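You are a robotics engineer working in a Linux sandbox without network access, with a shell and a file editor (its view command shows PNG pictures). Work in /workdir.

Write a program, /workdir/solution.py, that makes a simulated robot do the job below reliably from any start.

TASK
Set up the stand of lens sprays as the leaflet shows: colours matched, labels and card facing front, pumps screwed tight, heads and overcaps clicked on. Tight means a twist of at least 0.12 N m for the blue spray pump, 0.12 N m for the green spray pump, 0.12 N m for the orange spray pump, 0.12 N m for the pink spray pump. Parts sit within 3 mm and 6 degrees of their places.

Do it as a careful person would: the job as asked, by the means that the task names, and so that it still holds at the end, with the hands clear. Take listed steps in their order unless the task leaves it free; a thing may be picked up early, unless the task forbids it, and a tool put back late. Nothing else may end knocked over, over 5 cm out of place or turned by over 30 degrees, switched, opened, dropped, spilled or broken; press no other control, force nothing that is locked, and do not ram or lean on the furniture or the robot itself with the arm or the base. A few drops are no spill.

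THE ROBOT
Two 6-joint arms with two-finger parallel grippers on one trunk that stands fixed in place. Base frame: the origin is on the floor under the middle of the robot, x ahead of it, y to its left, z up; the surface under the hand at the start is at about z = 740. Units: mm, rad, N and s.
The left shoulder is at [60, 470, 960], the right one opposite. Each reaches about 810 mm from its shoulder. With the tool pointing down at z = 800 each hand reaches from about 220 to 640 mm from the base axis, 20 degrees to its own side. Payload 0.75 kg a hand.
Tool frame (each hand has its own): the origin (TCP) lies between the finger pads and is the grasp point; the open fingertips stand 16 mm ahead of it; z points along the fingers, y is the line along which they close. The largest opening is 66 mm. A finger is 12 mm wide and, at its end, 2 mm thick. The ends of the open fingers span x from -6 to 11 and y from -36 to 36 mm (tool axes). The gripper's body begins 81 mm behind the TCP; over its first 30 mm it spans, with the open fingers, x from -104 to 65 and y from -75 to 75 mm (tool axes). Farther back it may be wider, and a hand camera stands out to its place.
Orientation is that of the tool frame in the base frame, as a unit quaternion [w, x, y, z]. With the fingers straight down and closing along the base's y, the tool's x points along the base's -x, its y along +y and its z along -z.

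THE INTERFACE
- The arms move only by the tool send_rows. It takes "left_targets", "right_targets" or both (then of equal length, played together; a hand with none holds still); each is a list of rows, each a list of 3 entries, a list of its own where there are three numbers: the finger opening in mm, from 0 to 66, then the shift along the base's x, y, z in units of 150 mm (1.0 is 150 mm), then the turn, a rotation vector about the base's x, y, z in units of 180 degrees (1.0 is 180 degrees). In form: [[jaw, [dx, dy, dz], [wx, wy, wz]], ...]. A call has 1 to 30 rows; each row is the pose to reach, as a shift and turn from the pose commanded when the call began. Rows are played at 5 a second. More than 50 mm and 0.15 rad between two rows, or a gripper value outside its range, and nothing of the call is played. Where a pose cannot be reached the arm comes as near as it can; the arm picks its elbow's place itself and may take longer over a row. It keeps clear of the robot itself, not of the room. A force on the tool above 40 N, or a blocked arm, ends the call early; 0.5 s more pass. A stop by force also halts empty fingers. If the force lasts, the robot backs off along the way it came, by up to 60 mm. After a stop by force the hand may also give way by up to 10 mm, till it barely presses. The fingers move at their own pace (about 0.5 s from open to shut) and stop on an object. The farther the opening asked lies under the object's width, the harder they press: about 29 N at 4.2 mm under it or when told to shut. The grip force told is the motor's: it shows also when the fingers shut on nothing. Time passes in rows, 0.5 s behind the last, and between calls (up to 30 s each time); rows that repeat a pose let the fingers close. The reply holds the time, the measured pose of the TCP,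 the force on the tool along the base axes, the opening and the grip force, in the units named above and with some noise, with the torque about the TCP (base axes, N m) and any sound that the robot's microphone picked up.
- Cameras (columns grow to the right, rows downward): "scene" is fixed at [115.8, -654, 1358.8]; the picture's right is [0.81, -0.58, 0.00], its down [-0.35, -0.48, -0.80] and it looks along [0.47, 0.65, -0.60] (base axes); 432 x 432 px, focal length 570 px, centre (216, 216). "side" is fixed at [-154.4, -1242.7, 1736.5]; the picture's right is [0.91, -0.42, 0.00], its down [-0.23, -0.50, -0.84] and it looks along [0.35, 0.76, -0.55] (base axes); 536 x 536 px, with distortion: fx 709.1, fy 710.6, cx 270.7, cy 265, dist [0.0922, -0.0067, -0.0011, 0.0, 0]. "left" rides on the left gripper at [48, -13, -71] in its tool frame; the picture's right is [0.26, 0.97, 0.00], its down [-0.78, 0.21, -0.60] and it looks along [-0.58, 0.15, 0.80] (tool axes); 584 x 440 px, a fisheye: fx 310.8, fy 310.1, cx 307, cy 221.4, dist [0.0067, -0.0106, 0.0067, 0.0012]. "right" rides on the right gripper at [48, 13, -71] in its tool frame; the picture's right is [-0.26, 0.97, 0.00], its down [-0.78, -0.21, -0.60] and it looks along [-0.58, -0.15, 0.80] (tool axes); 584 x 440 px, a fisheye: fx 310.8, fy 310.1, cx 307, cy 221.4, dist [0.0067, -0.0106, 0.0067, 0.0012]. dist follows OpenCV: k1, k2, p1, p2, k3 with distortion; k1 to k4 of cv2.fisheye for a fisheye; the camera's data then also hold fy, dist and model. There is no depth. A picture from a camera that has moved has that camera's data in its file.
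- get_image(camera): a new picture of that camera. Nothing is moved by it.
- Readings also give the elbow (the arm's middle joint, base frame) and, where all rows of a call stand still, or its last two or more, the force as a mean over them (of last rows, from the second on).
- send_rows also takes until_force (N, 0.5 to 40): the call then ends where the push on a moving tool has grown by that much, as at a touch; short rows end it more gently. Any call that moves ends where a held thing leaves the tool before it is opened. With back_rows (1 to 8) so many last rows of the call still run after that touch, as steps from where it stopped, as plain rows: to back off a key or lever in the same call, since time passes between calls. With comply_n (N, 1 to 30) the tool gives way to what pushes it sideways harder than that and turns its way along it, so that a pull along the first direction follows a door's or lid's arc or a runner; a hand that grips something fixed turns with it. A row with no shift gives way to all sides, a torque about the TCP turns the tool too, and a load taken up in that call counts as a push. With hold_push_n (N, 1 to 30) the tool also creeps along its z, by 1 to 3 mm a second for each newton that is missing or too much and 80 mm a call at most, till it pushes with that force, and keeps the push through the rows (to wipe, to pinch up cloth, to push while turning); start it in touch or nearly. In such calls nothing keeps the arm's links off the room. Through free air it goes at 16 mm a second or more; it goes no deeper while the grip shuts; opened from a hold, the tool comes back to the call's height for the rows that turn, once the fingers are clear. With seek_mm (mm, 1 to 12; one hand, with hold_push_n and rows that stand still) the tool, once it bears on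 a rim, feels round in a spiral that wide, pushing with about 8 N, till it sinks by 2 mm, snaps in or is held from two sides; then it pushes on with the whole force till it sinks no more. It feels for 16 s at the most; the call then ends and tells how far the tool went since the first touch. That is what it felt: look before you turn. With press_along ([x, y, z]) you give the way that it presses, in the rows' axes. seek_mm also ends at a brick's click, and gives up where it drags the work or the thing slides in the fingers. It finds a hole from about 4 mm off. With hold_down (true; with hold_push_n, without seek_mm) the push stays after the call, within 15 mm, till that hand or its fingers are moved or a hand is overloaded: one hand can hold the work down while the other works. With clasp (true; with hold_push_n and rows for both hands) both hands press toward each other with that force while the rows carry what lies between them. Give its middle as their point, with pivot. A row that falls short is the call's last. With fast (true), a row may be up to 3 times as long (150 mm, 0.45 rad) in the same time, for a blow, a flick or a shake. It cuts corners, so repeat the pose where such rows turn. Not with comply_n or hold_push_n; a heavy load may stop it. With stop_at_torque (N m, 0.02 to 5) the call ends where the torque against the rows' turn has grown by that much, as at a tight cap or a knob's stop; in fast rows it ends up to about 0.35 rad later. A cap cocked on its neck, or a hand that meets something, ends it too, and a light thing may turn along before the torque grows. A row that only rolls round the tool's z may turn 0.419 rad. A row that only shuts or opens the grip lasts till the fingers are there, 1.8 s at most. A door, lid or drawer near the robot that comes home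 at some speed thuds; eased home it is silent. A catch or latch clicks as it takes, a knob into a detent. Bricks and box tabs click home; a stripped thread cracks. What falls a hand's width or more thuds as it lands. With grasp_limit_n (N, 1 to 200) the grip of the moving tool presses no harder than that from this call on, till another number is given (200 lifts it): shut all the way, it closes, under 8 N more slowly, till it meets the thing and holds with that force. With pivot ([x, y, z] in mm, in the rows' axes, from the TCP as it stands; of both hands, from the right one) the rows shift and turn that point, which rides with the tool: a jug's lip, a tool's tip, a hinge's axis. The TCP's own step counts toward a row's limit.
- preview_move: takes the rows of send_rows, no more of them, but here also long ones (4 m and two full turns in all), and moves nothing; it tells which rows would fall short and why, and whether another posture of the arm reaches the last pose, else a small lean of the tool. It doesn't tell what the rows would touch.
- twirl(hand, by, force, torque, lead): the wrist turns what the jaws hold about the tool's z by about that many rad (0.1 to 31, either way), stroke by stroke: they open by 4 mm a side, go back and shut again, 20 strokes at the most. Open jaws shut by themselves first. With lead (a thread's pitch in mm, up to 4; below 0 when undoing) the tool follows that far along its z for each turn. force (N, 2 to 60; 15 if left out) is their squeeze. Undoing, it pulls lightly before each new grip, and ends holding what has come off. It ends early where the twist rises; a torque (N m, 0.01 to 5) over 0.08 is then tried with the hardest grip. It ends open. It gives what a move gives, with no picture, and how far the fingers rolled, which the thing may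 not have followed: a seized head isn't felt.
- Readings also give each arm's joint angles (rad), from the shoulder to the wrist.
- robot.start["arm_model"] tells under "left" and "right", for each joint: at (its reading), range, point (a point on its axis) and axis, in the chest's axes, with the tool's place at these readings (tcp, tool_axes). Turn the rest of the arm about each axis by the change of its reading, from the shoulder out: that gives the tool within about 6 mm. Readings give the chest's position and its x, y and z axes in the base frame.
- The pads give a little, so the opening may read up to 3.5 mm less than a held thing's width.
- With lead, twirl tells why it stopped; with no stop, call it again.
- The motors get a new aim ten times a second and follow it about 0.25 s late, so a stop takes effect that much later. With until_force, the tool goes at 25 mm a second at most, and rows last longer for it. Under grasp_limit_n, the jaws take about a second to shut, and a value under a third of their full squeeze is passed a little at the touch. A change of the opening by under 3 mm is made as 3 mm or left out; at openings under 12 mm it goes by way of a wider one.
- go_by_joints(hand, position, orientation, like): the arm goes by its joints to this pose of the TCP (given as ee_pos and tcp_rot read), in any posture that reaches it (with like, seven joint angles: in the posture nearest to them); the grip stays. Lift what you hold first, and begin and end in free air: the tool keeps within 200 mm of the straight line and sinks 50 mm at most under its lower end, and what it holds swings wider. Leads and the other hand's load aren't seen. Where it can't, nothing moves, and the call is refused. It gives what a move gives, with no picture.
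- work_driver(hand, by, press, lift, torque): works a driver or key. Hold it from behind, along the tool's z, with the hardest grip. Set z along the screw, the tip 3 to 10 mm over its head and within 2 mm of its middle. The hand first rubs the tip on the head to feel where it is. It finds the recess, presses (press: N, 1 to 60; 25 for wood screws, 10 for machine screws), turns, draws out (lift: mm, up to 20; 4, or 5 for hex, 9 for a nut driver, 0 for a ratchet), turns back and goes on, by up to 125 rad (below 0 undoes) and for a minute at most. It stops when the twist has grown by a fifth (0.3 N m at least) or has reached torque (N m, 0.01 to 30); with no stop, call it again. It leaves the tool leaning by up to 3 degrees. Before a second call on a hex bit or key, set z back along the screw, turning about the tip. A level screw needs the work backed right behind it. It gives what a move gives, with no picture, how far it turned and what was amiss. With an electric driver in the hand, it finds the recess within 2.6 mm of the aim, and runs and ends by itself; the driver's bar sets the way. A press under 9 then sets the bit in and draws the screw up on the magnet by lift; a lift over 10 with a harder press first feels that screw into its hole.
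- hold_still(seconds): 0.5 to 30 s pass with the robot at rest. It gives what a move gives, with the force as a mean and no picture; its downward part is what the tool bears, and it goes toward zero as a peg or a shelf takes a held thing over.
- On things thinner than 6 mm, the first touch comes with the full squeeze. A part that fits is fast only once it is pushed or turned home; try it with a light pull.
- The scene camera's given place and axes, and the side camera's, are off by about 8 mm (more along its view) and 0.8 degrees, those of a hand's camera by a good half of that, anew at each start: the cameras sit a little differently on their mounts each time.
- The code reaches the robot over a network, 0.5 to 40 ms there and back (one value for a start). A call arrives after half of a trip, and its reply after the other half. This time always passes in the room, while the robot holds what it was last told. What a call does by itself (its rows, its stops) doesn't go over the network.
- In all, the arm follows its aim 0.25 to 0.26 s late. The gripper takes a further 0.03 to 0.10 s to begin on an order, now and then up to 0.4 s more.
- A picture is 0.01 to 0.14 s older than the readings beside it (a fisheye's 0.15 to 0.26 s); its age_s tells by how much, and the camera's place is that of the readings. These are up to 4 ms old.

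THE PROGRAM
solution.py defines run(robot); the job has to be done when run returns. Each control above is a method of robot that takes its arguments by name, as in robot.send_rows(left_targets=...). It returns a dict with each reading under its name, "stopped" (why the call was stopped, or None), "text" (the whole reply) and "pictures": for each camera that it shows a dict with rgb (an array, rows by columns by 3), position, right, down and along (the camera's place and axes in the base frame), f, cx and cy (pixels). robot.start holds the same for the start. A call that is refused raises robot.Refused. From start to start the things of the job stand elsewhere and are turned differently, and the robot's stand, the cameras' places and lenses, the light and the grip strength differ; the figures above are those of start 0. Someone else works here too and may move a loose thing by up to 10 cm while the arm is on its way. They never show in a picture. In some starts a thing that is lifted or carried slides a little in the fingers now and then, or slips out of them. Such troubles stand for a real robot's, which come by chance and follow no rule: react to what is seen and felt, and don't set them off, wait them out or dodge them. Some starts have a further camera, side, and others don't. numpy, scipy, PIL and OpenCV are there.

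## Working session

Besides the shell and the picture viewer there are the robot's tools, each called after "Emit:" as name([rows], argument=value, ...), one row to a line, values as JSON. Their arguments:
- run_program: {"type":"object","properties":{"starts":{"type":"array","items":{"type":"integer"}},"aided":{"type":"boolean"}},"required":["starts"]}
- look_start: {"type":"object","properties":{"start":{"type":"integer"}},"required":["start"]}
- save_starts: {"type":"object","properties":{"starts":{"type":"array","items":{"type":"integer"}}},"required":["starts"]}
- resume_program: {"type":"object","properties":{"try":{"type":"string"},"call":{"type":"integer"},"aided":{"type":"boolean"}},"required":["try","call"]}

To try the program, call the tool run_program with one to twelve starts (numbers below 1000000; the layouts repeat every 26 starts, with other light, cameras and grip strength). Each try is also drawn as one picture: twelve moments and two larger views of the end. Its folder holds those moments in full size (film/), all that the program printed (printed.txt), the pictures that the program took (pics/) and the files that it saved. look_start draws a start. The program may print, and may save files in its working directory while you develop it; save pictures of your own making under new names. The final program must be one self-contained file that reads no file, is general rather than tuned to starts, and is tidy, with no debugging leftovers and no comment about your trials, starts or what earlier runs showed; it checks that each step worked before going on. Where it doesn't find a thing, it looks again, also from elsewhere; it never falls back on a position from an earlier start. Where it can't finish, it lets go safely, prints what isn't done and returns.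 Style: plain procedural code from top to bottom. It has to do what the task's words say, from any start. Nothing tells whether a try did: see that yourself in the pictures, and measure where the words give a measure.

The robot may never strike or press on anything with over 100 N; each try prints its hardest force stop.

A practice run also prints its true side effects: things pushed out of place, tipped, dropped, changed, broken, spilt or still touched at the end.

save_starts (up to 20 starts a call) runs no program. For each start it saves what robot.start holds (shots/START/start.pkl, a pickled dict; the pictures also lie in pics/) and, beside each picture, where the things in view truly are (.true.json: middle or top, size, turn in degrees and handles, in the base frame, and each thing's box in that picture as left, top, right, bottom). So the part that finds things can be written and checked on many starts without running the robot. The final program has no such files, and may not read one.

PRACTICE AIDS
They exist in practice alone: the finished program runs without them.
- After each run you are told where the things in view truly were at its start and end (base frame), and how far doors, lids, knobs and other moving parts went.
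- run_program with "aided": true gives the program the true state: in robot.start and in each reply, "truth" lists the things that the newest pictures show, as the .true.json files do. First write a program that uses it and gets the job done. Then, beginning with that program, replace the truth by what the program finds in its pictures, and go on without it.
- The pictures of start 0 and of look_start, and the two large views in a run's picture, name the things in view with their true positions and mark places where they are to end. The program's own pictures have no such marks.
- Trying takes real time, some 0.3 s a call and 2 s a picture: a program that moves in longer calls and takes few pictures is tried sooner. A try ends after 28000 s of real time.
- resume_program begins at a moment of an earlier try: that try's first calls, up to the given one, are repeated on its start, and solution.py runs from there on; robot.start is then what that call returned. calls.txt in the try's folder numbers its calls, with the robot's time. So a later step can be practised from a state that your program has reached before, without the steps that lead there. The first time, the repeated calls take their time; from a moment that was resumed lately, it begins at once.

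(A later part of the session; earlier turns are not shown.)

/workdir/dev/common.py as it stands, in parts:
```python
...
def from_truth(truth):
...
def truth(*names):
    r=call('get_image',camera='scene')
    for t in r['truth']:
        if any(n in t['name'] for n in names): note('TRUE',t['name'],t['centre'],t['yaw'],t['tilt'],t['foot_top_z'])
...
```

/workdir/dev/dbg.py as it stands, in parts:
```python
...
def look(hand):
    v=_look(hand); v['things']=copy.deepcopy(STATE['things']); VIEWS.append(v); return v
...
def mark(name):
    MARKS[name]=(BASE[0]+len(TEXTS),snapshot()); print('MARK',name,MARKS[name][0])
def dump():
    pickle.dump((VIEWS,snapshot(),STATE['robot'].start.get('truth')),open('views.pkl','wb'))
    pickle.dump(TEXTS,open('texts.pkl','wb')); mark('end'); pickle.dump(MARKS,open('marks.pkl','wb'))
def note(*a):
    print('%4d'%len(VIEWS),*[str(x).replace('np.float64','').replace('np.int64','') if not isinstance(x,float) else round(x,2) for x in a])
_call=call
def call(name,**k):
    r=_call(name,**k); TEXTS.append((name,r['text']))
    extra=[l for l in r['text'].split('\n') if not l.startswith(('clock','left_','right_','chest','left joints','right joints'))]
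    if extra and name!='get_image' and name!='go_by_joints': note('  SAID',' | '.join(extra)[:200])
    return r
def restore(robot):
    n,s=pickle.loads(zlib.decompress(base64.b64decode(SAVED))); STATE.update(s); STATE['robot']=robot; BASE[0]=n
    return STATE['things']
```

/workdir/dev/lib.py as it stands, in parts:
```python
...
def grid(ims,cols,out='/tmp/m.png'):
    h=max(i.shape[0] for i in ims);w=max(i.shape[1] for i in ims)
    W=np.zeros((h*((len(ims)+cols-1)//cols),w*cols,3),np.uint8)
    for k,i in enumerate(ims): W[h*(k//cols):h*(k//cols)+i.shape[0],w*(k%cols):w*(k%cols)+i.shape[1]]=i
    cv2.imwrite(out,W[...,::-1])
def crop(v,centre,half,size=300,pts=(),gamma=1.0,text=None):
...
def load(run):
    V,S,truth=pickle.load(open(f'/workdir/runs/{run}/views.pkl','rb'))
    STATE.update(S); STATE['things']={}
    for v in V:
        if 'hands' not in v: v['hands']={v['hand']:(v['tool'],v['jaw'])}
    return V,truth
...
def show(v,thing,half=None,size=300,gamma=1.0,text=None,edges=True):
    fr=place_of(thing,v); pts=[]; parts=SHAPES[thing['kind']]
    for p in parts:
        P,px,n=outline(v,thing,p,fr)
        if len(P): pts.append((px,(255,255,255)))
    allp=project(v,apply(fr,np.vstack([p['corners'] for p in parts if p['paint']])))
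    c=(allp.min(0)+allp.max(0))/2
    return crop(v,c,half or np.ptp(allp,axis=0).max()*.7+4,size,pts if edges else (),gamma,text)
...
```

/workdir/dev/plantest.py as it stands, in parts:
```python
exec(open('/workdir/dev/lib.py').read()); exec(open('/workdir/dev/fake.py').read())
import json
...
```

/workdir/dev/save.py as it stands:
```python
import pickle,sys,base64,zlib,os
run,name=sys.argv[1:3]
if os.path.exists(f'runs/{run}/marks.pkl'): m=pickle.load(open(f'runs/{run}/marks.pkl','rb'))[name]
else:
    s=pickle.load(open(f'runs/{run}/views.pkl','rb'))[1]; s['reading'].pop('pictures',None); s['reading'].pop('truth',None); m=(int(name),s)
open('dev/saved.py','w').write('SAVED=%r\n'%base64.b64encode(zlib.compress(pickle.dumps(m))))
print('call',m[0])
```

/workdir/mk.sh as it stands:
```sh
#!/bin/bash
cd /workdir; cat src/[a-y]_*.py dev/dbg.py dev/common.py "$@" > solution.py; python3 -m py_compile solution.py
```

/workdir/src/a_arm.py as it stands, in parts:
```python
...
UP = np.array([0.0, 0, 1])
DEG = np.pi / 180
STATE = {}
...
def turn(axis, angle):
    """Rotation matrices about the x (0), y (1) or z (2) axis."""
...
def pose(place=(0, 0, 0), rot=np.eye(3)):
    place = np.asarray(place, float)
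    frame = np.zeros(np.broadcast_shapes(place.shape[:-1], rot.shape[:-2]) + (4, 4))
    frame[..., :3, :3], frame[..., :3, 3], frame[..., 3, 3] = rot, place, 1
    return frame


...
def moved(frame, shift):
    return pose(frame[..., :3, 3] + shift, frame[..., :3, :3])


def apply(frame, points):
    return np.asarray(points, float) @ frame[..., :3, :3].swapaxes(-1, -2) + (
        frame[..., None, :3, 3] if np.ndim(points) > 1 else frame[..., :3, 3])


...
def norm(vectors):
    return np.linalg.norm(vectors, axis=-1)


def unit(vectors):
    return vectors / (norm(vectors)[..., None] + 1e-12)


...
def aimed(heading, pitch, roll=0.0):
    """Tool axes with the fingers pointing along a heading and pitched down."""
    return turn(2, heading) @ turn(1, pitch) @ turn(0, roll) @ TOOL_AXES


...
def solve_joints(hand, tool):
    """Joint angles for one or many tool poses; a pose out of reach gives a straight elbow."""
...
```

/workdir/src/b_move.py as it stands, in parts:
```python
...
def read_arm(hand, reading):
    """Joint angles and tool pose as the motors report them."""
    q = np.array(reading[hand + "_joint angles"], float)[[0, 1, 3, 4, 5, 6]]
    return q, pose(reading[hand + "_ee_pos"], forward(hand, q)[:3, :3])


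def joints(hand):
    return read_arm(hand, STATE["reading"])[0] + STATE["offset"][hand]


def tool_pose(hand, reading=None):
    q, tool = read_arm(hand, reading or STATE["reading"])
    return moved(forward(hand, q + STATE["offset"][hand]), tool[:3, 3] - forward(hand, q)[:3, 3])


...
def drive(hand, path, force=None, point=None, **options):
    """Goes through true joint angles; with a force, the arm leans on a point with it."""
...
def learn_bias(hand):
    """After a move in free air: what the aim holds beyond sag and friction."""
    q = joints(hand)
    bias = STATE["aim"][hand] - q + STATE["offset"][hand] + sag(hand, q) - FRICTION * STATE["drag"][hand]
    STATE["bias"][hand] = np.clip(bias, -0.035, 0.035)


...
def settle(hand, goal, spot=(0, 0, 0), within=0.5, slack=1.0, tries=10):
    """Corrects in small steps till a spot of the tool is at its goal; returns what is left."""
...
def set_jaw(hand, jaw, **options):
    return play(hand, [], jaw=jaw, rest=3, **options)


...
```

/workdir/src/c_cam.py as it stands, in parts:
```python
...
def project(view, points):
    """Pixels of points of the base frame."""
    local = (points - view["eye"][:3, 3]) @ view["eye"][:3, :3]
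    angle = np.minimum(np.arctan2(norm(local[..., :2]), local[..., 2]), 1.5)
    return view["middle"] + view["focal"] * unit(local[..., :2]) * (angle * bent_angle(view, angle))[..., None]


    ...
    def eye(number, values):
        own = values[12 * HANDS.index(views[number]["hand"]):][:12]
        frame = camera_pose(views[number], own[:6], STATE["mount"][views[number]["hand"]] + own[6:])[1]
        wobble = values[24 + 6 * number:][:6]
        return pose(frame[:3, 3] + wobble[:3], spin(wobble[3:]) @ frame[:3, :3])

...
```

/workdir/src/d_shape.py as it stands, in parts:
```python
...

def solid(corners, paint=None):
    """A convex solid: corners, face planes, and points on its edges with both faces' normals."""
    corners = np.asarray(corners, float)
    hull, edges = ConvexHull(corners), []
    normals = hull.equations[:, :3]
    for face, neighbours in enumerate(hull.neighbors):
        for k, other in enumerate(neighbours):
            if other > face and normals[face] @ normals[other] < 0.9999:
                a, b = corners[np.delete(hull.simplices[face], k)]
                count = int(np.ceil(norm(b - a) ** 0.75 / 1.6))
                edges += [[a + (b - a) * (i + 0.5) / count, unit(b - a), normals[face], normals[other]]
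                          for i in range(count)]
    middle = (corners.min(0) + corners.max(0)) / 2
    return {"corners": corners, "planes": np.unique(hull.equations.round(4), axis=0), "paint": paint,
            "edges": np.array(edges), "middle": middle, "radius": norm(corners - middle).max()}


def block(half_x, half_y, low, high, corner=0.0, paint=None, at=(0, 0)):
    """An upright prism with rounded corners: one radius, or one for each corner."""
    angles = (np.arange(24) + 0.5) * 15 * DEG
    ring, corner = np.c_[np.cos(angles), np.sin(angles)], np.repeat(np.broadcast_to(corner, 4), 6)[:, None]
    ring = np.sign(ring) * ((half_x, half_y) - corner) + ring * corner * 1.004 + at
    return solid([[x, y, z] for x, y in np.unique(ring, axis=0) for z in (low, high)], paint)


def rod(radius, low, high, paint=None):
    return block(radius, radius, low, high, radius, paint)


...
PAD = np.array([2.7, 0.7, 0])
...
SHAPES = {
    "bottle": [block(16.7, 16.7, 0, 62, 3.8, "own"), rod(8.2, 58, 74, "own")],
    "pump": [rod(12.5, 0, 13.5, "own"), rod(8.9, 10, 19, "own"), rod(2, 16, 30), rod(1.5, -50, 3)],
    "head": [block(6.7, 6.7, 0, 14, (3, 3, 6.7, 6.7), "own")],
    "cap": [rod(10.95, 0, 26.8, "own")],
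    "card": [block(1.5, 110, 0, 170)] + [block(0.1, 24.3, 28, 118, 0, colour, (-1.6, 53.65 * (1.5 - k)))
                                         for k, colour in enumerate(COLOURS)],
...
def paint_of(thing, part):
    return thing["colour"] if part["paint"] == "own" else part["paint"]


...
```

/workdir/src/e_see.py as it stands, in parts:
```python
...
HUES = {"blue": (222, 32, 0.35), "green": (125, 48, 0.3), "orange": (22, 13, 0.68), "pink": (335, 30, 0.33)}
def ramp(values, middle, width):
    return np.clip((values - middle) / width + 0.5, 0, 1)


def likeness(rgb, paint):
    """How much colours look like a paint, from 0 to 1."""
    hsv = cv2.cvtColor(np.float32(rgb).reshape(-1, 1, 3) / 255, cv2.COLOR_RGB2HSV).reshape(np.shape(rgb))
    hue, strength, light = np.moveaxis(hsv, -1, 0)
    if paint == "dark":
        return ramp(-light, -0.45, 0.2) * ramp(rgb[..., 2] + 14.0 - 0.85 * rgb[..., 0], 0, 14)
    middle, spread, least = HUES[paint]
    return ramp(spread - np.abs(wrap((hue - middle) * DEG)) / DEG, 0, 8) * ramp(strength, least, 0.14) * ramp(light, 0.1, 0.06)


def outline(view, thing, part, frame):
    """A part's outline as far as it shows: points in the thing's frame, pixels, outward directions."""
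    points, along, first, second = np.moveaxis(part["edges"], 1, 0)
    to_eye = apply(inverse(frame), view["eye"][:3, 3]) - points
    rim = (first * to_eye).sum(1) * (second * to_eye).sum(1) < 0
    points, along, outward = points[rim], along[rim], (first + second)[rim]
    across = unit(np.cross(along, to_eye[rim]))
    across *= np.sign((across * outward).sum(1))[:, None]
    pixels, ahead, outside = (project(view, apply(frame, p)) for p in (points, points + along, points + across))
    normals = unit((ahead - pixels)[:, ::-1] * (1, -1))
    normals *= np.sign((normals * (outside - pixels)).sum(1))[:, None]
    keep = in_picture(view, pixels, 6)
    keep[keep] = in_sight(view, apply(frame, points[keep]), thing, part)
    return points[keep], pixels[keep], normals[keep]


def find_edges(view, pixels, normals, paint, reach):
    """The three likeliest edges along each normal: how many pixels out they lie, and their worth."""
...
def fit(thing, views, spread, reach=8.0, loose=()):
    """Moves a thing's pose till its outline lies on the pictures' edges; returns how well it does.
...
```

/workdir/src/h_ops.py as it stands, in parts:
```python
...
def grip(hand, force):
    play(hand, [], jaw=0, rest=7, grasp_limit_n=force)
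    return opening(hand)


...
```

View /tmp/m.png

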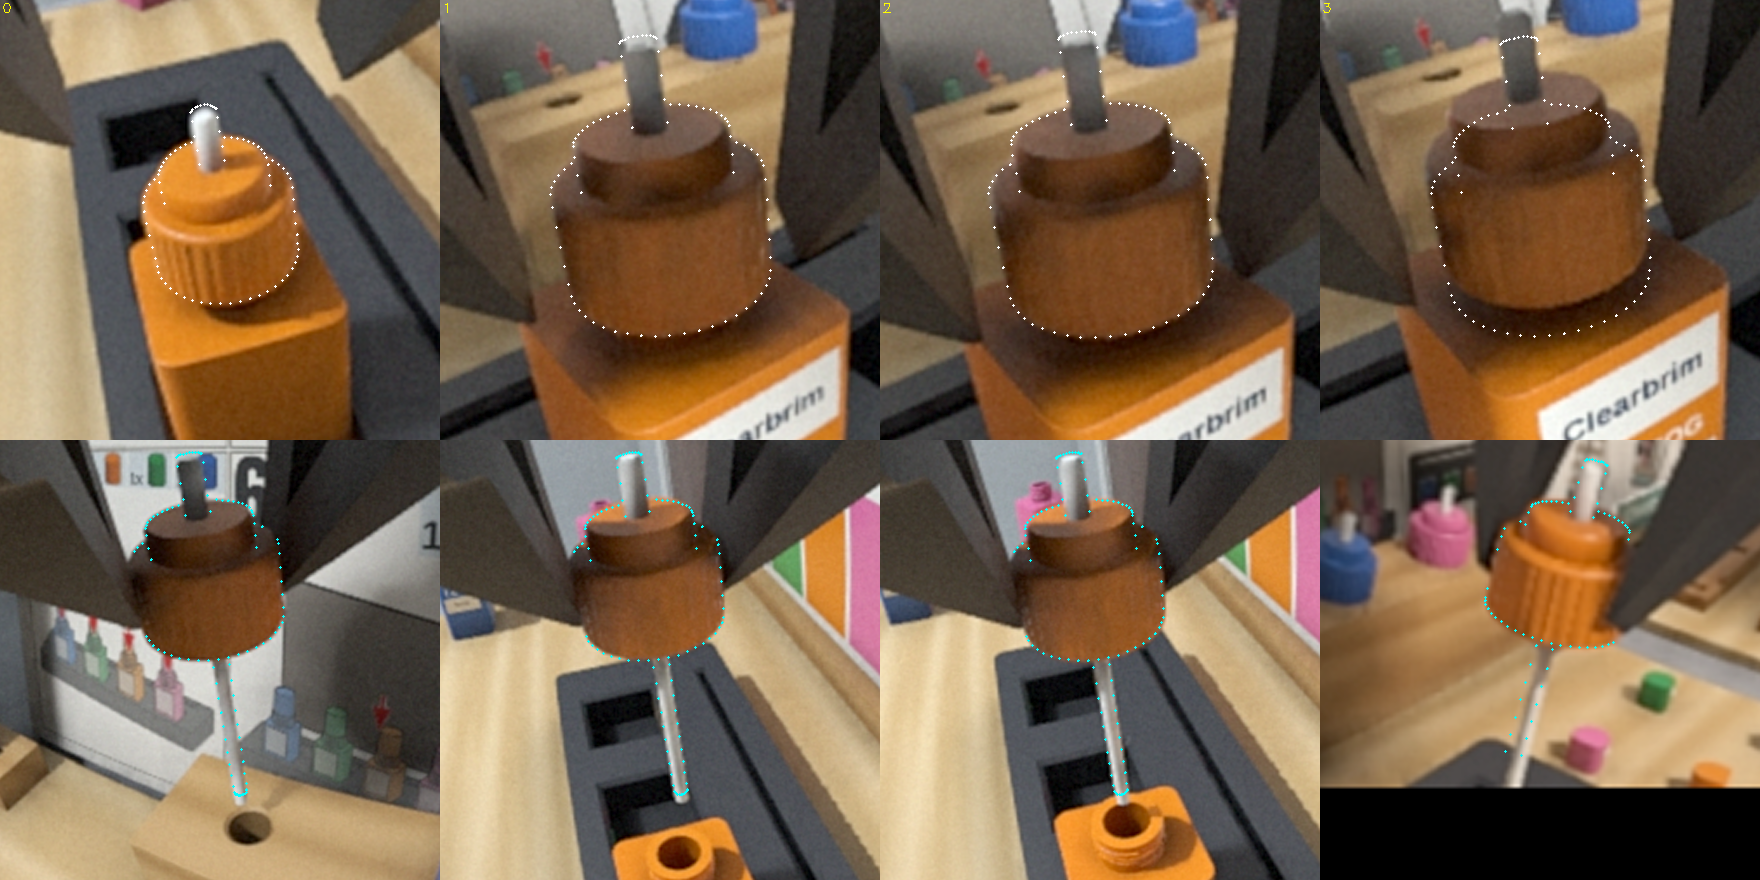

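```bash
cd /workdir && python3 - <<'E'
s=open('src/d_shape.py').read()
s=s.replace('def solid(corners, paint=None):','def solid(corners, paint=None, rounding=0.0):').replace('"paint": paint,\n','"paint": paint, "rounding": rounding,\n')
s=s.replace('def block(half_x, half_y, low, high, corner=0.0, paint=None, at=(0, 0)):','def block(half_x, half_y, low, high, corner=0.0, paint=None, rounding=0.0, at=(0, 0)):').replace('for z in (low, high)], paint)','for z in (low, high)], paint, rounding)')
s=s.replace('def rod(radius, low, high, paint=None):\n    return block(radius, radius, low, high, radius, paint)','def rod(radius, low, high, paint=None, rounding=0.0):\n    return block(radius, radius, low, high, radius, paint, rounding)')
s=s.replace('0, colour, (-1.6,','0, colour, at=(-1.6,')
open('src/d_shape.py','w').write(s)
s=open('src/e_see.py').read()
s=s.replace('''    points, along, outward = points[rim], along[rim], (first + second)[rim]
''','''    points, along, outward = points[rim], along[rim], unit(first + second)[rim]
''')
s=s.replace('''    pixels, ahead, outside =''','''    points = points + part["rounding"] * (across - outward / (outward * first[rim]).sum(1)[:, None])
    pixels, ahead, outside =''')
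open('src/e_see.py','w').write(s)
E
cat > dev/dims.py <<'E'
exec(open('/workdir/dev/lib.py').read())
kind=sys.argv[1]
MODELS={'pump':(lambda p:[rod(p[0],0,p[1],'own',p[2]),rod(p[3],10,p[4],'own',p[5]),rod(p[6],16,p[7],None,p[8]),rod(1.5,-50,3)],[12.5,13.5,.8,8.9,19,.8,2,30,.8]),
'head':(lambda p:[block(p[0],p[1],0,p[2],(p[3],p[3],min(p[0],p[1]),min(p[0],p[1])),'own',p[4])],[6.7,6.7,14,3,.8]),
'cap':(lambda p:[rod(p[0],0,p[1],'own',p[2])],[10.95,26.8,.8]),
'bottle':(lambda p:[block(p[0],p[0],0,p[1],p[2],'own',p[3]),rod(p[4],58,p[5],'own',p[6])],[16.7,62,3.8,.8,8.2,74,.5])}
make,p=MODELS[kind]; p=np.array(p,float); data=[]
for run in ('007_start2','007_start24'):
    V,tr=load(run); th=pickle.load(open(f'runs/{run}/views.pkl','rb'))[1]['things']
    for k,t in th.items():
        if k[0]==kind:
            vs=[v for v in V if v.get('of')==k]
            if vs: data.append((th,t,vs))
print(len(data),[len(d[2]) for d in data])
for it in range(5):
    SHAPES[kind]=make(p); H=np.eye(len(p))*1; g=np.zeros(len(p)); sc=[]
    for th,t,vs in data:
        STATE['things']=th; q=fit(t,vs,[2,2,2,0,0,.1*(kind in('head','bottle') or t['pose'][2,2]<.9)],3); un=STATE['dbg'][0]; sc.append((round(q,2),round(un[6],2)))
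        if q<.3: continue
        A=[];r=[];w=[]
        for n,v in enumerate(vs):
            fr=moved(t['pose'],un[7+3*n:10+3*n])
            for j,part in enumerate(SHAPES[kind]):
                P,px,nn=outline(v,t,part,fr)
                if len(P)<3: continue
                sh,wo=find_edges(v,px,nn,paint_of(t,part),3); pull=wo*np.exp(-.5*(sh/1.)**2); k=pull.argmax(1); i=np.arange(len(k))
                W=apply(fr,P); J=np.stack([((project(v,W+.1*a)-px)*nn).sum(1)*10 for a in np.eye(3)],1)
                d=unit(J)@fr[:3,:3]; gain=norm(J); row=np.zeros((len(P),len(p)+4+3*len(vs)))
                def support(part):
                    pts,al,f,s=np.moveaxis(part['edges'],1,0); o=unit(f+s); core=pts-part['rounding']*o/(o*f).sum(1)[:,None]
                    return (d@core.T).max(1)+part['rounding']
                s0=support(part)
                for m in range(len(p)):
                    if (m,it) not in globals().setdefault('C',{}): C[m,it]=make(p+.05*np.eye(len(p))[m])
                    row[:,m]=(support(C[m,it][j])-s0)/.05*gain
                row[:,len(p):len(p)+3]=J; row[:,len(p)+3]=1; row[:,len(p)+4+3*n:][:,:3]=J
                A.append(row); r.append(sh[i,k]); w.append(pull[i,k])
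        A,r,w=np.vstack(A),np.concatenate(r),np.concatenate(w); n=len(p)
        N=(A.T*w)@A+np.diag(np.r_[np.zeros(n),[.2]*3,1/.15**2,[1/.35**2]*(3*len(vs))]); b=(A.T*w)@r
        K=N[:n,n:]@np.linalg.inv(N[n:,n:]); H+=N[:n,:n]-K@N[n:,:n]; g+=b[:n]-K@b[n:]
    p=np.maximum(p+np.linalg.solve(H,g),0); print(p,np.sqrt(np.diag(np.linalg.inv(H))))
print(str(sc).replace('np.float64',''))
E
for k in pump head cap bottle; do python3 dev/dims.py $k | tail -3; done
```

```text
[12.68 15.38  1.55  9.02 20.35  0.8   2.   30.44  1.96] [0.07 0.58 0.51 0.1  0.4  0.6  0.09 0.5  0.59]
[12.69 15.19  1.77  9.03 20.27  0.86  1.97 30.48  2.01] [0.07 0.56 0.54 0.1  0.39 0.6  0.38 0.49 0.54]
[((0.42), (0.05)), ((0.48), (-0.03))]
[ 6.62  6.68 14.26  3.25  0.29] [0.08 0.07 0.41 0.26 0.39]
[ 6.62  6.68 14.28  3.24  0.3 ] [0.08 0.07 0.42 0.26 0.39]
[((0.78), (-0.06)), ((0.07), (0.0)), ((0.62), (-0.02)), ((0.71), (0.08))]
[11.02 26.85  0.31] [0.04 0.14 0.16]
[11.02 26.85  0.31] [0.04 0.14 0.16]
[((0.51), (-0.09)), ((0.62), (0.08)), ((0.57), (-0.12)), ((0.63), (0.14))]
[16.67 62.18  3.84  0.34  8.28 73.89  0.  ] [0.08 0.54 0.23 0.39 0.07 0.5  0.39]
[16.65 62.14  3.81  0.23  8.27 73.86  0.  ] [0.08 0.54 0.23 0.39 0.07 0.5  0.38]
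[((0.59), (0.05)), ((0.54), (-0.2))]
```

```bash
cd /workdir && python3 - <<'E'
s=open('src/e_see.py').read()
s=s.replace('points + part["rounding"] * (across','points + part["rounding"] * (outward[:, 2:] > 0) * (across')
open('src/e_see.py','w').write(s)
s=open('dev/dims.py').read()
s=s.replace("core=pts-part['rounding']*o/(o*f).sum(1)[:,None]","rr=part['rounding']*(o[:,2]>0); core=pts-rr[:,None]*o/(o*f).sum(1)[:,None]").replace("(d@core.T).max(1)+part['rounding']","(d@core.T+rr).max(1)")
s=s.replace("print(len(data)","""if kind=='pump':
    V,tr=load('009_start2')
    for v,z in zip(V,(828,828,827.5,826.8)):
        th=v['things']; t=th['pump','orange']; t['pose']=pose((460.5,-7.2,z)); data.append((th,t,[v]))
    V,tr=load('008_start2'); th=pickle.load(open('runs/008_start2/views.pkl','rb'))[1]['things']
    import copy
    for v in V[30:33]:
        th=copy.deepcopy(th); t=th['pump','orange']; R=V[30]['hands']['right'][0][:3,:3].T; t['pose']=v['hands']['right'][0]@pose((PAD+(0,0,10))-R@(9.3*UP),R); data.append((th,t,[v]))
print(len(data)""").replace("[12.5,13.5,.8,8.9,19,.8,2,30,.8]","[12.6,14.5,1.5,9,19.5,.8,2,30,1.5]")
s+='''
ims=[]
for th,t,vs in data:
    STATE['things']=th
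    for v in vs[:2]: ims.append(show(v,t,None,330,.7) if kind!='pump' else crop(v,project(v,apply(t['pose'],[0,0,14])),310*21/norm(t['pose'][:3,3]-v['eye'][:3,3]),330,[(outline(v,t,p,t['pose'])[1],(0,255,255)) for p in SHAPES[kind]],.7))
grid(ims[:12],6)
'''
open('dev/dims.py','w').write(s)
E
python3 dev/dims.py pump | tail -3
```

```text
[12.58 14.76  1.63  8.94 20.05  1.67  1.96 29.85  1.74] [0.05 0.32 0.5  0.06 0.18 0.34 0.05 0.19 0.4 ]
[12.57 14.77  1.65  8.95 20.1   1.81  1.95 29.83  1.71] [0.05 0.33 0.5  0.06 0.18 0.33 0.05 0.19 0.4 ]
[((0.42), (0.13)), ((0.48), (0.11)), ((0.48), (0.1)), ((0.4), (0.02)), ((0.4), (0.03)), ((0.45), (-0.04)), ((0.41), (0.03)), ((0.43), (-0.0)), ((0.42), (0.0))]
```

View /tmp/m.png

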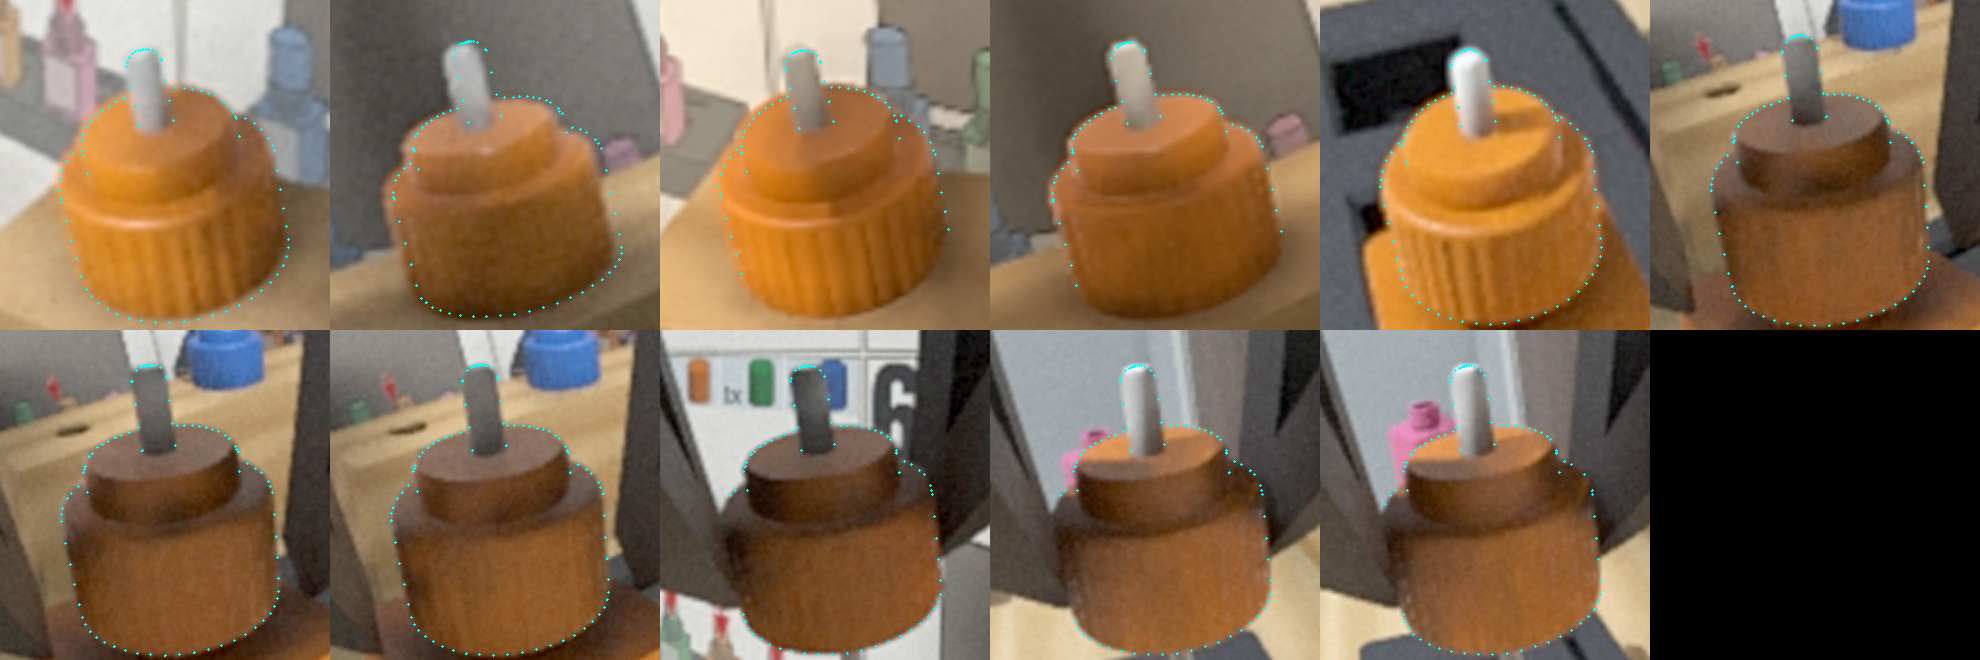

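```bash
cd /workdir && python3 - <<'E'
s=open('src/d_shape.py').read()
s=s.replace('[rod(12.5, 0, 13.5, "own"), rod(8.9, 10, 19, "own"), rod(2, 16, 30), rod(1.5, -50, 3)]','[rod(12.55, 0, 14.8, "own", 1.6), rod(8.95, 10, 20.1, "own", 1.8), rod(1.95, 16, 29.9, None, 1.7),\n             rod(1.5, -50, 3)]')
s=s.replace('block(6.7, 6.7, 0, 14, (3, 3, 6.7, 6.7), "own")','block(6.65, 6.65, 0, 14.1, (3.2, 3.2, 6.65, 6.65), "own")').replace('rod(10.95, 0, 26.8, "own")','rod(11, 0, 26.8, "own")')
open('src/d_shape.py','w').write(s)
E
python3 dev/save.py 009_start2 s1
cat > dev/e6.py <<'E'
def tq(h,n):
    z=tool_pose(h)[:3,2]; M=[STATE['reading'][h+'_ft_torque']]+[call('hold_still',seconds=0.5)[h+'_ft_torque'] for _ in range(n)]
    return np.array(M)@z
def run(robot):
  try:
    th=restore(robot); col='orange'; h='right'
    b,u=th['bottle',col],th['pump',col]
    u['pose']=pose((460.4,-7.2,827.3)); c=u['pose'][:3,3].copy()
    def at(a,c):
        R=aimed(a*DEG,60*DEG); return pose(c+9*UP-R@(PAD+(0,0,10)),R)
    for stroke,F in enumerate((7,7,7,7,7,10,14,20,29)):
        drive(h,[solve_joints(h,at(x,c)) for x in range(-10,101,10)],pace=25); learn_bias(h)
        note('settle',settle(h,at(100,c),PAD+(0,0,10),within=.8))
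        note('grip',F,grip(h,F),STATE['reading'][h+'_gripper_force'])
        for a in range(100,-20,-20):
            drive(h,[solve_joints(h,at(x,c)) for x in (a-10,a-20)],force=-1*UP,point=c,pace=12)
            T=tool_pose(h); r=STATE['reading']; t=tq(h,3)
            note('  ',a-20,apply(T,PAD+(0,0,10))-c-9*UP,'tz %.3f'%t.mean(),t,'lag6 %.2f'%((STATE['aim'][h]-read_arm(h,r)[0])[5]/DEG),'head %.1f'%(np.arctan2(T[1,2],T[0,2])/DEG-a+20))
        truth(col+' spray p')
        drive(h,[joints(h)]); set_jaw(h,34)
        v=look(h); note(fit(u,[v],[1,1,1,0,0,0],3),u['pose'][:3,3]); c[2]=u['pose'][2,3]
        mark('s%d'%stroke)
  finally: dump()
E
./mk.sh dev/saved.py dev/e6.py
```

```text
call 174
```

Emit:
resume_program(try="009_start2", call=174, aided=true)

```text
start 2: the program ran to its end; ended at 576 s after 290 calls; force stops 0; side effects: sp bottle orange is still touched; picture: runs/010_start2/film.png
truly, at the start (base frame, mm): blue atomiser bottle middle [365.0, 283.0, 786.0], turned 0.0 degrees; green atomiser bottle middle [292.0, 37.0, 786.0], turned -28.0 degrees; orange atomiser bottle middle [311.0, 121.0, 786.0], turned 6.0 degrees; pink atomiser bottle middle [482.0, 304.0, 786.0], turned 22.0 degrees; header card middle [590.0, 180.0, 835.0], turned -90.0 degrees; blue spray pump middle [588.0, -115.0, 795.0], turned -90.0 degrees; blue spray head middle [443.0, -235.0, 756.0], turned -90.0 degrees; blue overcap middle [383.0, -170.0, 762.0], turned -90.0 degrees; green spray pump middle [588.0, -235.0, 795.0], turned -90.0 degrees; green spray head middle [503.0, -235.0, 756.0], turned -90.0 degrees; green overcap middle [337.0, -186.0, 760.0], turned 117.0 degrees; orange spray pump middle [588.0, -55.0, 795.0], turned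 -90.0 degrees; orange spray head middle [458.0, -179.0, 756.0], turned 2.0 degrees; orange overcap middle [383.0, -235.0, 762.0], turned -90.0 degrees; pink spray pump middle [588.0, -175.0, 795.0], turned -90.0 degrees; pink spray head middle [503.0, -170.0, 756.0], turned -90.0 degrees
truly, at the end (base frame, mm): blue atomiser bottle middle [365.0, 283.0, 786.0], turned 0.0 degrees; green atomiser bottle middle [292.0, 37.0, 786.0], turned -28.0 degrees; orange atomiser bottle middle [459.0, -11.0, 796.0], turned -92.0 degrees; pink atomiser bottle middle [482.0, 304.0, 786.0], turned 22.0 degrees; header card middle [588.0, 180.0, 835.0], turned -90.0 degrees; blue spray pump middle [588.0, -115.0, 795.0], turned -90.0 degrees; blue spray head middle [443.0, -235.0, 756.0], turned -90.0 degrees; blue overcap middle [383.0, -170.0, 762.0], turned -90.0 degrees; green spray pump middle [588.0, -235.0, 795.0], turned -90.0 degrees; green spray head middle [503.0, -235.0, 756.0], turned -90.0 degrees; green overcap middle [336.0, -187.0, 760.0], turned -152.0 degrees; orange spray pump middle [459.0, -11.0, 811.0], turned -42.0 degrees; orange spray head middle [458.0, -179.0, 756.0], turned 2.0 degrees; orange overcap middle [383.0, -235.0, 762.0], turned -90.0 degrees; pink spray pump middle [588.0, -175.0, 795.0], turned -90.0 degrees; pink spray head middle [503.0, -170.0, 756.0], turned -90.0 degrees
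-0.37] tz 0.041 [0.03 0.05 0.01 0.08] lag6 0.47 head -0.1
   5    20 [ 0.69 -0.39 -0.1 ] tz 0.020 [0.05 0.   0.03 0.  ] lag6 0.31 head -0.3
   5    0 [ 1.45 -1.08 -0.83] tz 0.008 [ 0.02 -0.01  0.03 -0.01] lag6 0.38 head -0.0
   5    -20 [ 1.84 -1.23 -0.94] tz -0.043 [-0.04 -0.04 -0.05 -0.05] lag6 0.49 head -0.5
   5 TRUE orange spray pump [459.0, -11.0, 812.0] 100.0 1 [772.0, 853.0]
   6 0.37 [460.85  -8.47 823.33]
MARK s5 362
   6 settle [ 0.62 -0.26 -0.8 ]
   6 grip 14 24.1 12.7
   6    80 [ 0.9  -0.04  0.72] tz -0.023 [-0.07 -0.03 -0.    0.01] lag6 0.80 head -0.6
   6    60 [ 1.12 -0.44  0.6 ] tz -0.057 [-0.06 -0.05 -0.07 -0.05] lag6 0.62 head -0.3
   6    40 [ 1.16 -1.13  0.6 ] tz 0.041 [0.04 0.05 0.05 0.02] lag6 0.46 head 0.3
   6    20 [ 1.72 -1.42  0.38] tz 0.021 [0.   0.02 0.03 0.04] lag6 0.19 head 0.5
   6    0 [ 2.05 -1.57  0.24] tz -0.059 [-0.03 -0.07 -0.07 -0.06] lag6 0.09 head 0.5
   6    -20 [ 2.56 -1.78 -0.08] tz -0.076 [-0.08 -0.06 -0.1  -0.07] lag6 0.60 head 0.3
   6 TRUE orange spray pump [459.0, -11.0, 811.0] -17.0 0 [771.0, 851.0]
   7 0.34 [460.58  -7.92 822.57]
MARK s6 394
   7 settle [-0.66 -0.15 -0.1 ]
   7 grip 20 24.1 19.4
   7    80 [0.27 1.25 0.16] tz -0.152 [-0.19 -0.13 -0.17 -0.12] lag6 1.62 head 0.3
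   7    60 [ 0.4   0.17 -0.14] tz -0.097 [-0.11 -0.09 -0.09 -0.09] lag6 1.86 head 0.8
   7    40 [-0.1  -1.21 -0.19] tz -0.055 [-0.06 -0.07 -0.03 -0.06] lag6 1.47 head 0.5
   7    20 [-0.23 -1.18 -0.49] tz -0.118 [-0.12 -0.13 -0.13 -0.09] lag6 1.18 head 0.6
   7    0 [ 0.44 -1.12 -1.13] tz -0.204 [-0.21 -0.22 -0.2  -0.18] lag6 1.42 head 0.5
   7    -20 [ 0.19 -1.37 -1.13] tz -0.202 [-0.18 -0.22 -0.19 -0.22] lag6 1.24 head 0.6
   7 TRUE orange spray pump [459.0, -11.0, 811.0] -43.0 0 [771.0, 851.0]
   8 0.37 [460.42  -8.2  822.25]
MARK s7 427
   8 settle [ 0.26  0.36 -0.27]
   8 grip 29 24.1 25.8
   8    80 [-0.14  1.21  0.06] tz -0.199 [-0.22 -0.19 -0.19 -0.19] lag6 1.82 head 0.3
   8    60 [ 0.31  0.05 -0.53] tz -0.111 [-0.13 -0.13 -0.09 -0.09] lag6 1.78 head 0.4
   8    40 [ 0.66 -0.07 -0.54] tz -0.064 [-0.08 -0.1  -0.05 -0.04] lag6 0.85 head 0.1
   8    20 [ 0.41 -0.79 -0.56] tz -0.145 [-0.15 -0.17 -0.15 -0.12] lag6 1.31 head 0.3
   8    0 [ 0.65 -1.13 -0.81] tz -0.241 [-0.23 -0.24 -0.25 -0.24] lag6 1.90 head 0.5
   8    -20 [ 2.21 -1.79 -0.91] tz -0.250 [-0.28 -0.21 -0.27 -0.24] lag6 1.60 head 0.5
   8 TRUE orange spray pump [459.0, -11.0, 811.0] -43.0 0 [771.0, 851.0]
   9 0.37 [460.36  -8.14 822.42]
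MARK s8 464
MARK end 464
```

```bash
cd /workdir && head -64 runs/010_start2/printed.txt | cut -c1-130
```

```text
   0 settle [ 0.72 -0.29  0.55]
   0 grip 7 24.5 8.4
   0    80 [ 0.61  1.26 -0.37] tz -0.051 [-0.02 -0.04 -0.09 -0.07] lag6 0.50 head 1.0
   0    60 [ 1.    0.5  -0.27] tz 0.059 [0.08 0.04 0.05 0.07] lag6 0.53 head 0.8
   0    40 [ 1.09  0.04 -0.2 ] tz 0.064 [0.06 0.07 0.06 0.07] lag6 0.44 head 0.3
   0    20 [ 1.28 -0.47 -0.31] tz 0.030 [0.01 0.06 0.04 0.01] lag6 0.26 head 0.0
   0    0 [ 1.27 -1.08 -0.45] tz 0.059 [0.05 0.08 0.06 0.04] lag6 0.10 head 0.0
   0    -20 [ 1.74 -1.74 -0.75] tz -0.022 [-0.03 -0.02 -0.01 -0.03] lag6 -0.05 head 0.1
   0 TRUE orange spray pump [459.0, -11.0, 815.0] -36.0 1 [775.0, 856.0]
   1 0.37 [460.78  -7.52 826.39]
MARK s0 205
   1 settle [-0.54 -0.13 -0.28]
   1 grip 7 24.5 6.9
   1    80 [-0.01  0.44  0.35] tz 0.015 [-0.    0.    0.03  0.03] lag6 0.16 head 0.1
   1    60 [0.7  0.56 0.22] tz 0.053 [0.03 0.09 0.02 0.06] lag6 0.40 head 0.5
   1    40 [1.12 0.33 0.21] tz 0.040 [0.   0.04 0.02 0.09] lag6 -0.02 head -0.1
   1    20 [ 1.28 -0.36  0.4 ] tz 0.042 [0.06 0.04 0.04 0.03] lag6 -0.12 head -0.0
   1    0 [ 1.25 -0.92  0.35] tz 0.027 [0.04 0.02 0.04 0.01] lag6 0.47 head -0.3
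   1    -20 [ 1.72 -2.07  0.06] tz 0.023 [ 0.02 -0.    0.02  0.05] lag6 0.14 head -0.1
   1 TRUE orange spray pump [459.0, -11.0, 815.0] -152.0 1 [775.0, 855.0]
   2 0.37 [460.8   -7.88 825.54]
MARK s1 236
   2 settle [ 0.76 -0.14 -0.63]
   2 grip 7 24.5 6.7
   2    80 [0.51 0.87 0.11] tz 0.037 [0.01 0.04 0.07 0.02] lag6 0.41 head -0.1
   2    60 [ 0.84  0.58 -0.02] tz 0.068 [0.08 0.08 0.04 0.07] lag6 -0.13 head -0.2
   2    40 [0.92 0.05 0.47] tz 0.031 [0.05 0.01 0.02 0.04] lag6 0.21 head -0.0
   2    20 [ 1.89 -0.25 -0.14] tz 0.041 [0.06 0.04 0.02 0.05] lag6 0.61 head 0.2
   2    0 [ 2.39 -0.94 -0.36] tz 0.001 [-0.02 -0.02  0.02  0.02] lag6 0.57 head 0.6
   2    -20 [ 2.37 -1.67 -0.38] tz -0.022 [-0.03 -0.01 -0.03 -0.03] lag6 0.29 head 0.0
   2 TRUE orange spray pump [459.0, -11.0, 814.0] 90.0 0 [774.0, 854.0]
   3 0.38 [460.61  -8.23 824.92]
MARK s2 268
   3 settle [0.08 0.28 0.05]
   3 grip 7 24.5 9.3
   3    80 [ 1.31  0.92 -0.11] tz 0.005 [ 0.   -0.    0.03 -0.01] lag6 0.33 head 1.0
   3    60 [ 1.41  0.94 -0.33] tz 0.002 [-0.02 -0.01  0.03  0.01] lag6 0.50 head 0.3
   3    40 [ 1.5   0.31 -0.64] tz 0.066 [0.1  0.06 0.07 0.04] lag6 0.03 head -0.2
   3    20 [ 1.87 -0.11 -0.76] tz 0.070 [0.06 0.1  0.03 0.09] lag6 0.22 head -0.4
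   3    0 [ 2.21 -0.69 -0.77] tz 0.023 [0.03 0.   0.03 0.02] lag6 -0.11 head -0.0
   3    -20 [ 1.97 -1.59 -1.08] tz 0.024 [0.03 0.01 0.03 0.02] lag6 -0.28 head -0.3
   3 TRUE orange spray pump [459.0, -11.0, 813.0] -26.0 0 [773.0, 853.0]
   4 0.38 [460.78  -8.14 824.13]
MARK s3 299
   4 settle [-0.19 -0.29  0.58]
   4 grip 7 24.5 8.9
   4    80 [ 0.74  1.03 -0.51] tz -0.000 [-0.02 -0.01  0.02  0.01] lag6 0.63 head 0.9
   4    60 [ 0.87  0.67 -0.4 ] tz 0.065 [0.07 0.05 0.06 0.07] lag6 0.14 head -0.0
   4    40 [ 0.94  0.34 -0.42] tz 0.048 [0.03 0.06 0.05 0.05] lag6 0.14 head -0.0
   4    20 [ 1.4  -0.34 -0.62] tz 0.015 [ 0.04  0.01 -0.01  0.01] lag6 0.24 head 0.4
   4    0 [ 1.47 -0.91 -0.69] tz 0.004 [-0.02 -0.    0.01  0.03] lag6 0.20 head -0.1
   4    -20 [ 1.97 -2.15 -1.07] tz 0.033 [0.02 0.04 0.05 0.03] lag6 -0.37 head 0.3
   4 TRUE orange spray pump [459.0, -11.0, 813.0] -144.0 1 [773.0, 853.0]
   5 0.37 [460.77  -8.04 823.77]
MARK s4 330
   5 settle [0.52 0.12 0.64]
   5 grip 10 24.5 9.6
   5    80 [ 0.77  1.04 -0.65] tz -0.004 [ 0.   -0.03  0.01  0.  ] lag6 0.41 head 0.5
   5    60 [ 0.57  0.58 -0.75] tz 0.019 [0.01 0.01 0.03 0.03] lag6 0.56 head 0.1
   5    40 [ 0.84 -0.48 -0.37] tz 0.041 [0.03 0.05 0.01 0.08] lag6 0.47 head -0.1
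   5    20 [ 0.69 -0.39 -0.1 ] tz 0.020 [0.05 0.   0.03 0.  ] lag6 0.31 head -0.3
   5    0 [ 1.45 -1.08 -0.83] tz 0.008 [ 0.02 -0.01  0.03 -0.01] lag6 0.38 head -0.0
   5    -20 [ 1.84 -1.23 -0.94] tz -0.043 [-0.04 -0.04 -0.05 -0.05] lag6 0.49 head -0.5
   5 TRUE orange spray pump [459.0, -11.0, 812.0] 100.0 1 [772.0, 853.0]
```

```bash
cd /workdir && cat > /tmp/a.py <<'E'
import pickle,numpy as np,re
np.set_printoptions(precision=3,suppress=True,linewidth=170)
T=pickle.load(open('runs/010_start2/texts.pkl','rb'))
def get(t,k): return np.array(eval(re.search(k+r': (\[.*?\])',t).group(1)))
M=[];F=[]
i=0
while i<len(T)-3:
    if T[i][0]=='send_rows' and T[i+1][0]=='hold_still':
        M.append(np.mean([get(T[j][1],'right_ft_torque') for j in range(i,i+4)],0)); F.append(np.mean([get(T[j][1],'right_wrist_force') for j in range(i,i+4)],0)); i+=4
    else: i+=1
M=np.array(M).reshape(-1,6,3);F=np.array(F).reshape(-1,6,3)
print(M[...,2]); print((M-M[1:4].mean(0))[...,2]); print((F-F[1:4].mean(0))[6:].round(1).reshape(3,-1))
print((M-M[1:4].mean(0))[6:,:,:2].round(2).reshape(3,-1))
E
python3 /tmp/a.py
```

```text
[[ 0.113  0.022  0.01   0.107  0.105  0.143]
 [ 0.1    0.037  0.05   0.087  0.04   0.128]
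 [-0.     0.007  0.04   0.09   0.11   0.122]
 [ 0.08   0.01   0.025  0.08   0.118  0.14 ]
 [ 0.103  0.018  0.025  0.098  0.138  0.133]
 [ 0.082  0.042  0.038  0.038  0.115  0.153]
 [ 0.077  0.065  0.025  0.11   0.14   0.18 ]
 [ 0.247  0.205  0.165  0.282  0.375  0.385]
 [ 0.378  0.245  0.193  0.323  0.425  0.452]]
[[ 0.053  0.004 -0.028  0.022  0.016  0.013]
 [ 0.04   0.019  0.012  0.002 -0.049 -0.003]
 [-0.06  -0.011  0.002  0.004  0.021 -0.008]
 [ 0.02  -0.008 -0.013 -0.006  0.028  0.01 ]
 [ 0.043 -0.001 -0.013  0.012  0.048  0.003]
 [ 0.022  0.024 -0.001 -0.048  0.026  0.023]
 [ 0.018  0.047 -0.013  0.024  0.051  0.05 ]
 [ 0.188  0.187  0.127  0.197  0.286  0.255]
 [ 0.318  0.227  0.154  0.237  0.336  0.322]]
[[ 0.7  0.6  0.4  0.1  0.1  0.4  0.5  1.6  1.3  0.3  0.9  1.   0.  -0.6  1.4 -0.1 -1.4  0.7]
 [ 2.3  1.8 -1.   1.5  0.2 -0.2 -0.3 -0.3  0.3 -0.  -0.2 -0.3  0.5 -0.2  0.3  0.6  0.  -0.3]
 [ 1.9  1.2 -0.3 -0.1 -0.9 -0.2 -0.4 -0.9  0.6 -0.8 -0.9  0.9  0.4  0.2 -0.1  0.3 -0.7 -0.4]]
[[-0.06 -0.04 -0.18 -0.03 -0.08  0.04 -0.03  0.01 -0.07 -0.09 -0.14 -0.14]
 [-0.06 -0.01 -0.04  0.07  0.02  0.01 -0.01  0.02  0.05 -0.01 -0.   -0.08]
 [-0.07  0.13 -0.02  0.11 -0.02  0.09  0.    0.04  0.06 -0.   -0.   -0.12]]
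```

```bash
cd /workdir && python3 - <<'E'
s=open('src/d_shape.py').read()
s=s.replace('rod(1.95, 16, 29.9, None, 1.7)','rod(1.95, 16, 29.9, "white", 1.7)').replace('rod(1.5, -50, 3)','rod(1.5, -50, 3, "white")')
s=s.replace('(3.2, 3.2, 6.65, 6.65), "own")],','(3.2, 3.2, 6.65, 6.65), "own"),\n             solid(rod(2.15, 6.4, 6.8)["corners"] @ turn(1, np.pi / 2) + 9.5 * UP, "white")],')
open('src/d_shape.py','w').write(s)
s=open('src/e_see.py').read()
s=s.replace('''    middle, spread, least = HUES[paint]''','''    if paint == "white":
        return ramp(-strength, -0.3, 0.25)
    middle, spread, least = HUES[paint]''')
open('src/e_see.py','w').write(s)
E
cat > /tmp/a.py <<'E'
exec(open('dev/lib.py').read())
print(SHAPES['head'][1]['middle'])
ims=[]
for run in ('007_start2','007_start24'):
    V,tr=load(run); th=pickle.load(open(f'runs/{run}/views.pkl','rb'))[1]['things']; STATE['things']=th
    tru=from_truth(tr)
    for k,t in th.items():
        vs=[v for v in V if v.get('of')==k]
        if k[0]=='head' and vs:
            q=fit(t,vs,[2,2,1,0,0,.2],4); un=STATE['dbg'][0]; p=t['pose']
            print(k,round(q,2),np.arctan2(p[1,0],p[0,0])/DEG,k in tru and np.arctan2(tru[k]['pose'][1,0],tru[k]['pose'][0,0])/DEG,t['doubt'][5]/DEG)
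            for n,v in enumerate(vs):
                t['pose']=moved(p,un[7+3*n:10+3*n]); ims.append(show(v,t,None,300,.8,k[1]))
            t['pose']=p
grid(ims,6)
E
python3 /tmp/a.py
```

```text
[-6.6  0.   9.5]
('head', 'blue') 0.73 0.8227110769013617 0.0 2.152936941291804
('head', 'orange') 0.06 93.81042449772883 92.0 4.80644874066824
('head', 'blue') 0.5 -0.46836841546006824 0.0 1.5403822703104262
('head', 'orange') 0.67 -0.7621236340975645 0.0 0.9488384938215504
```

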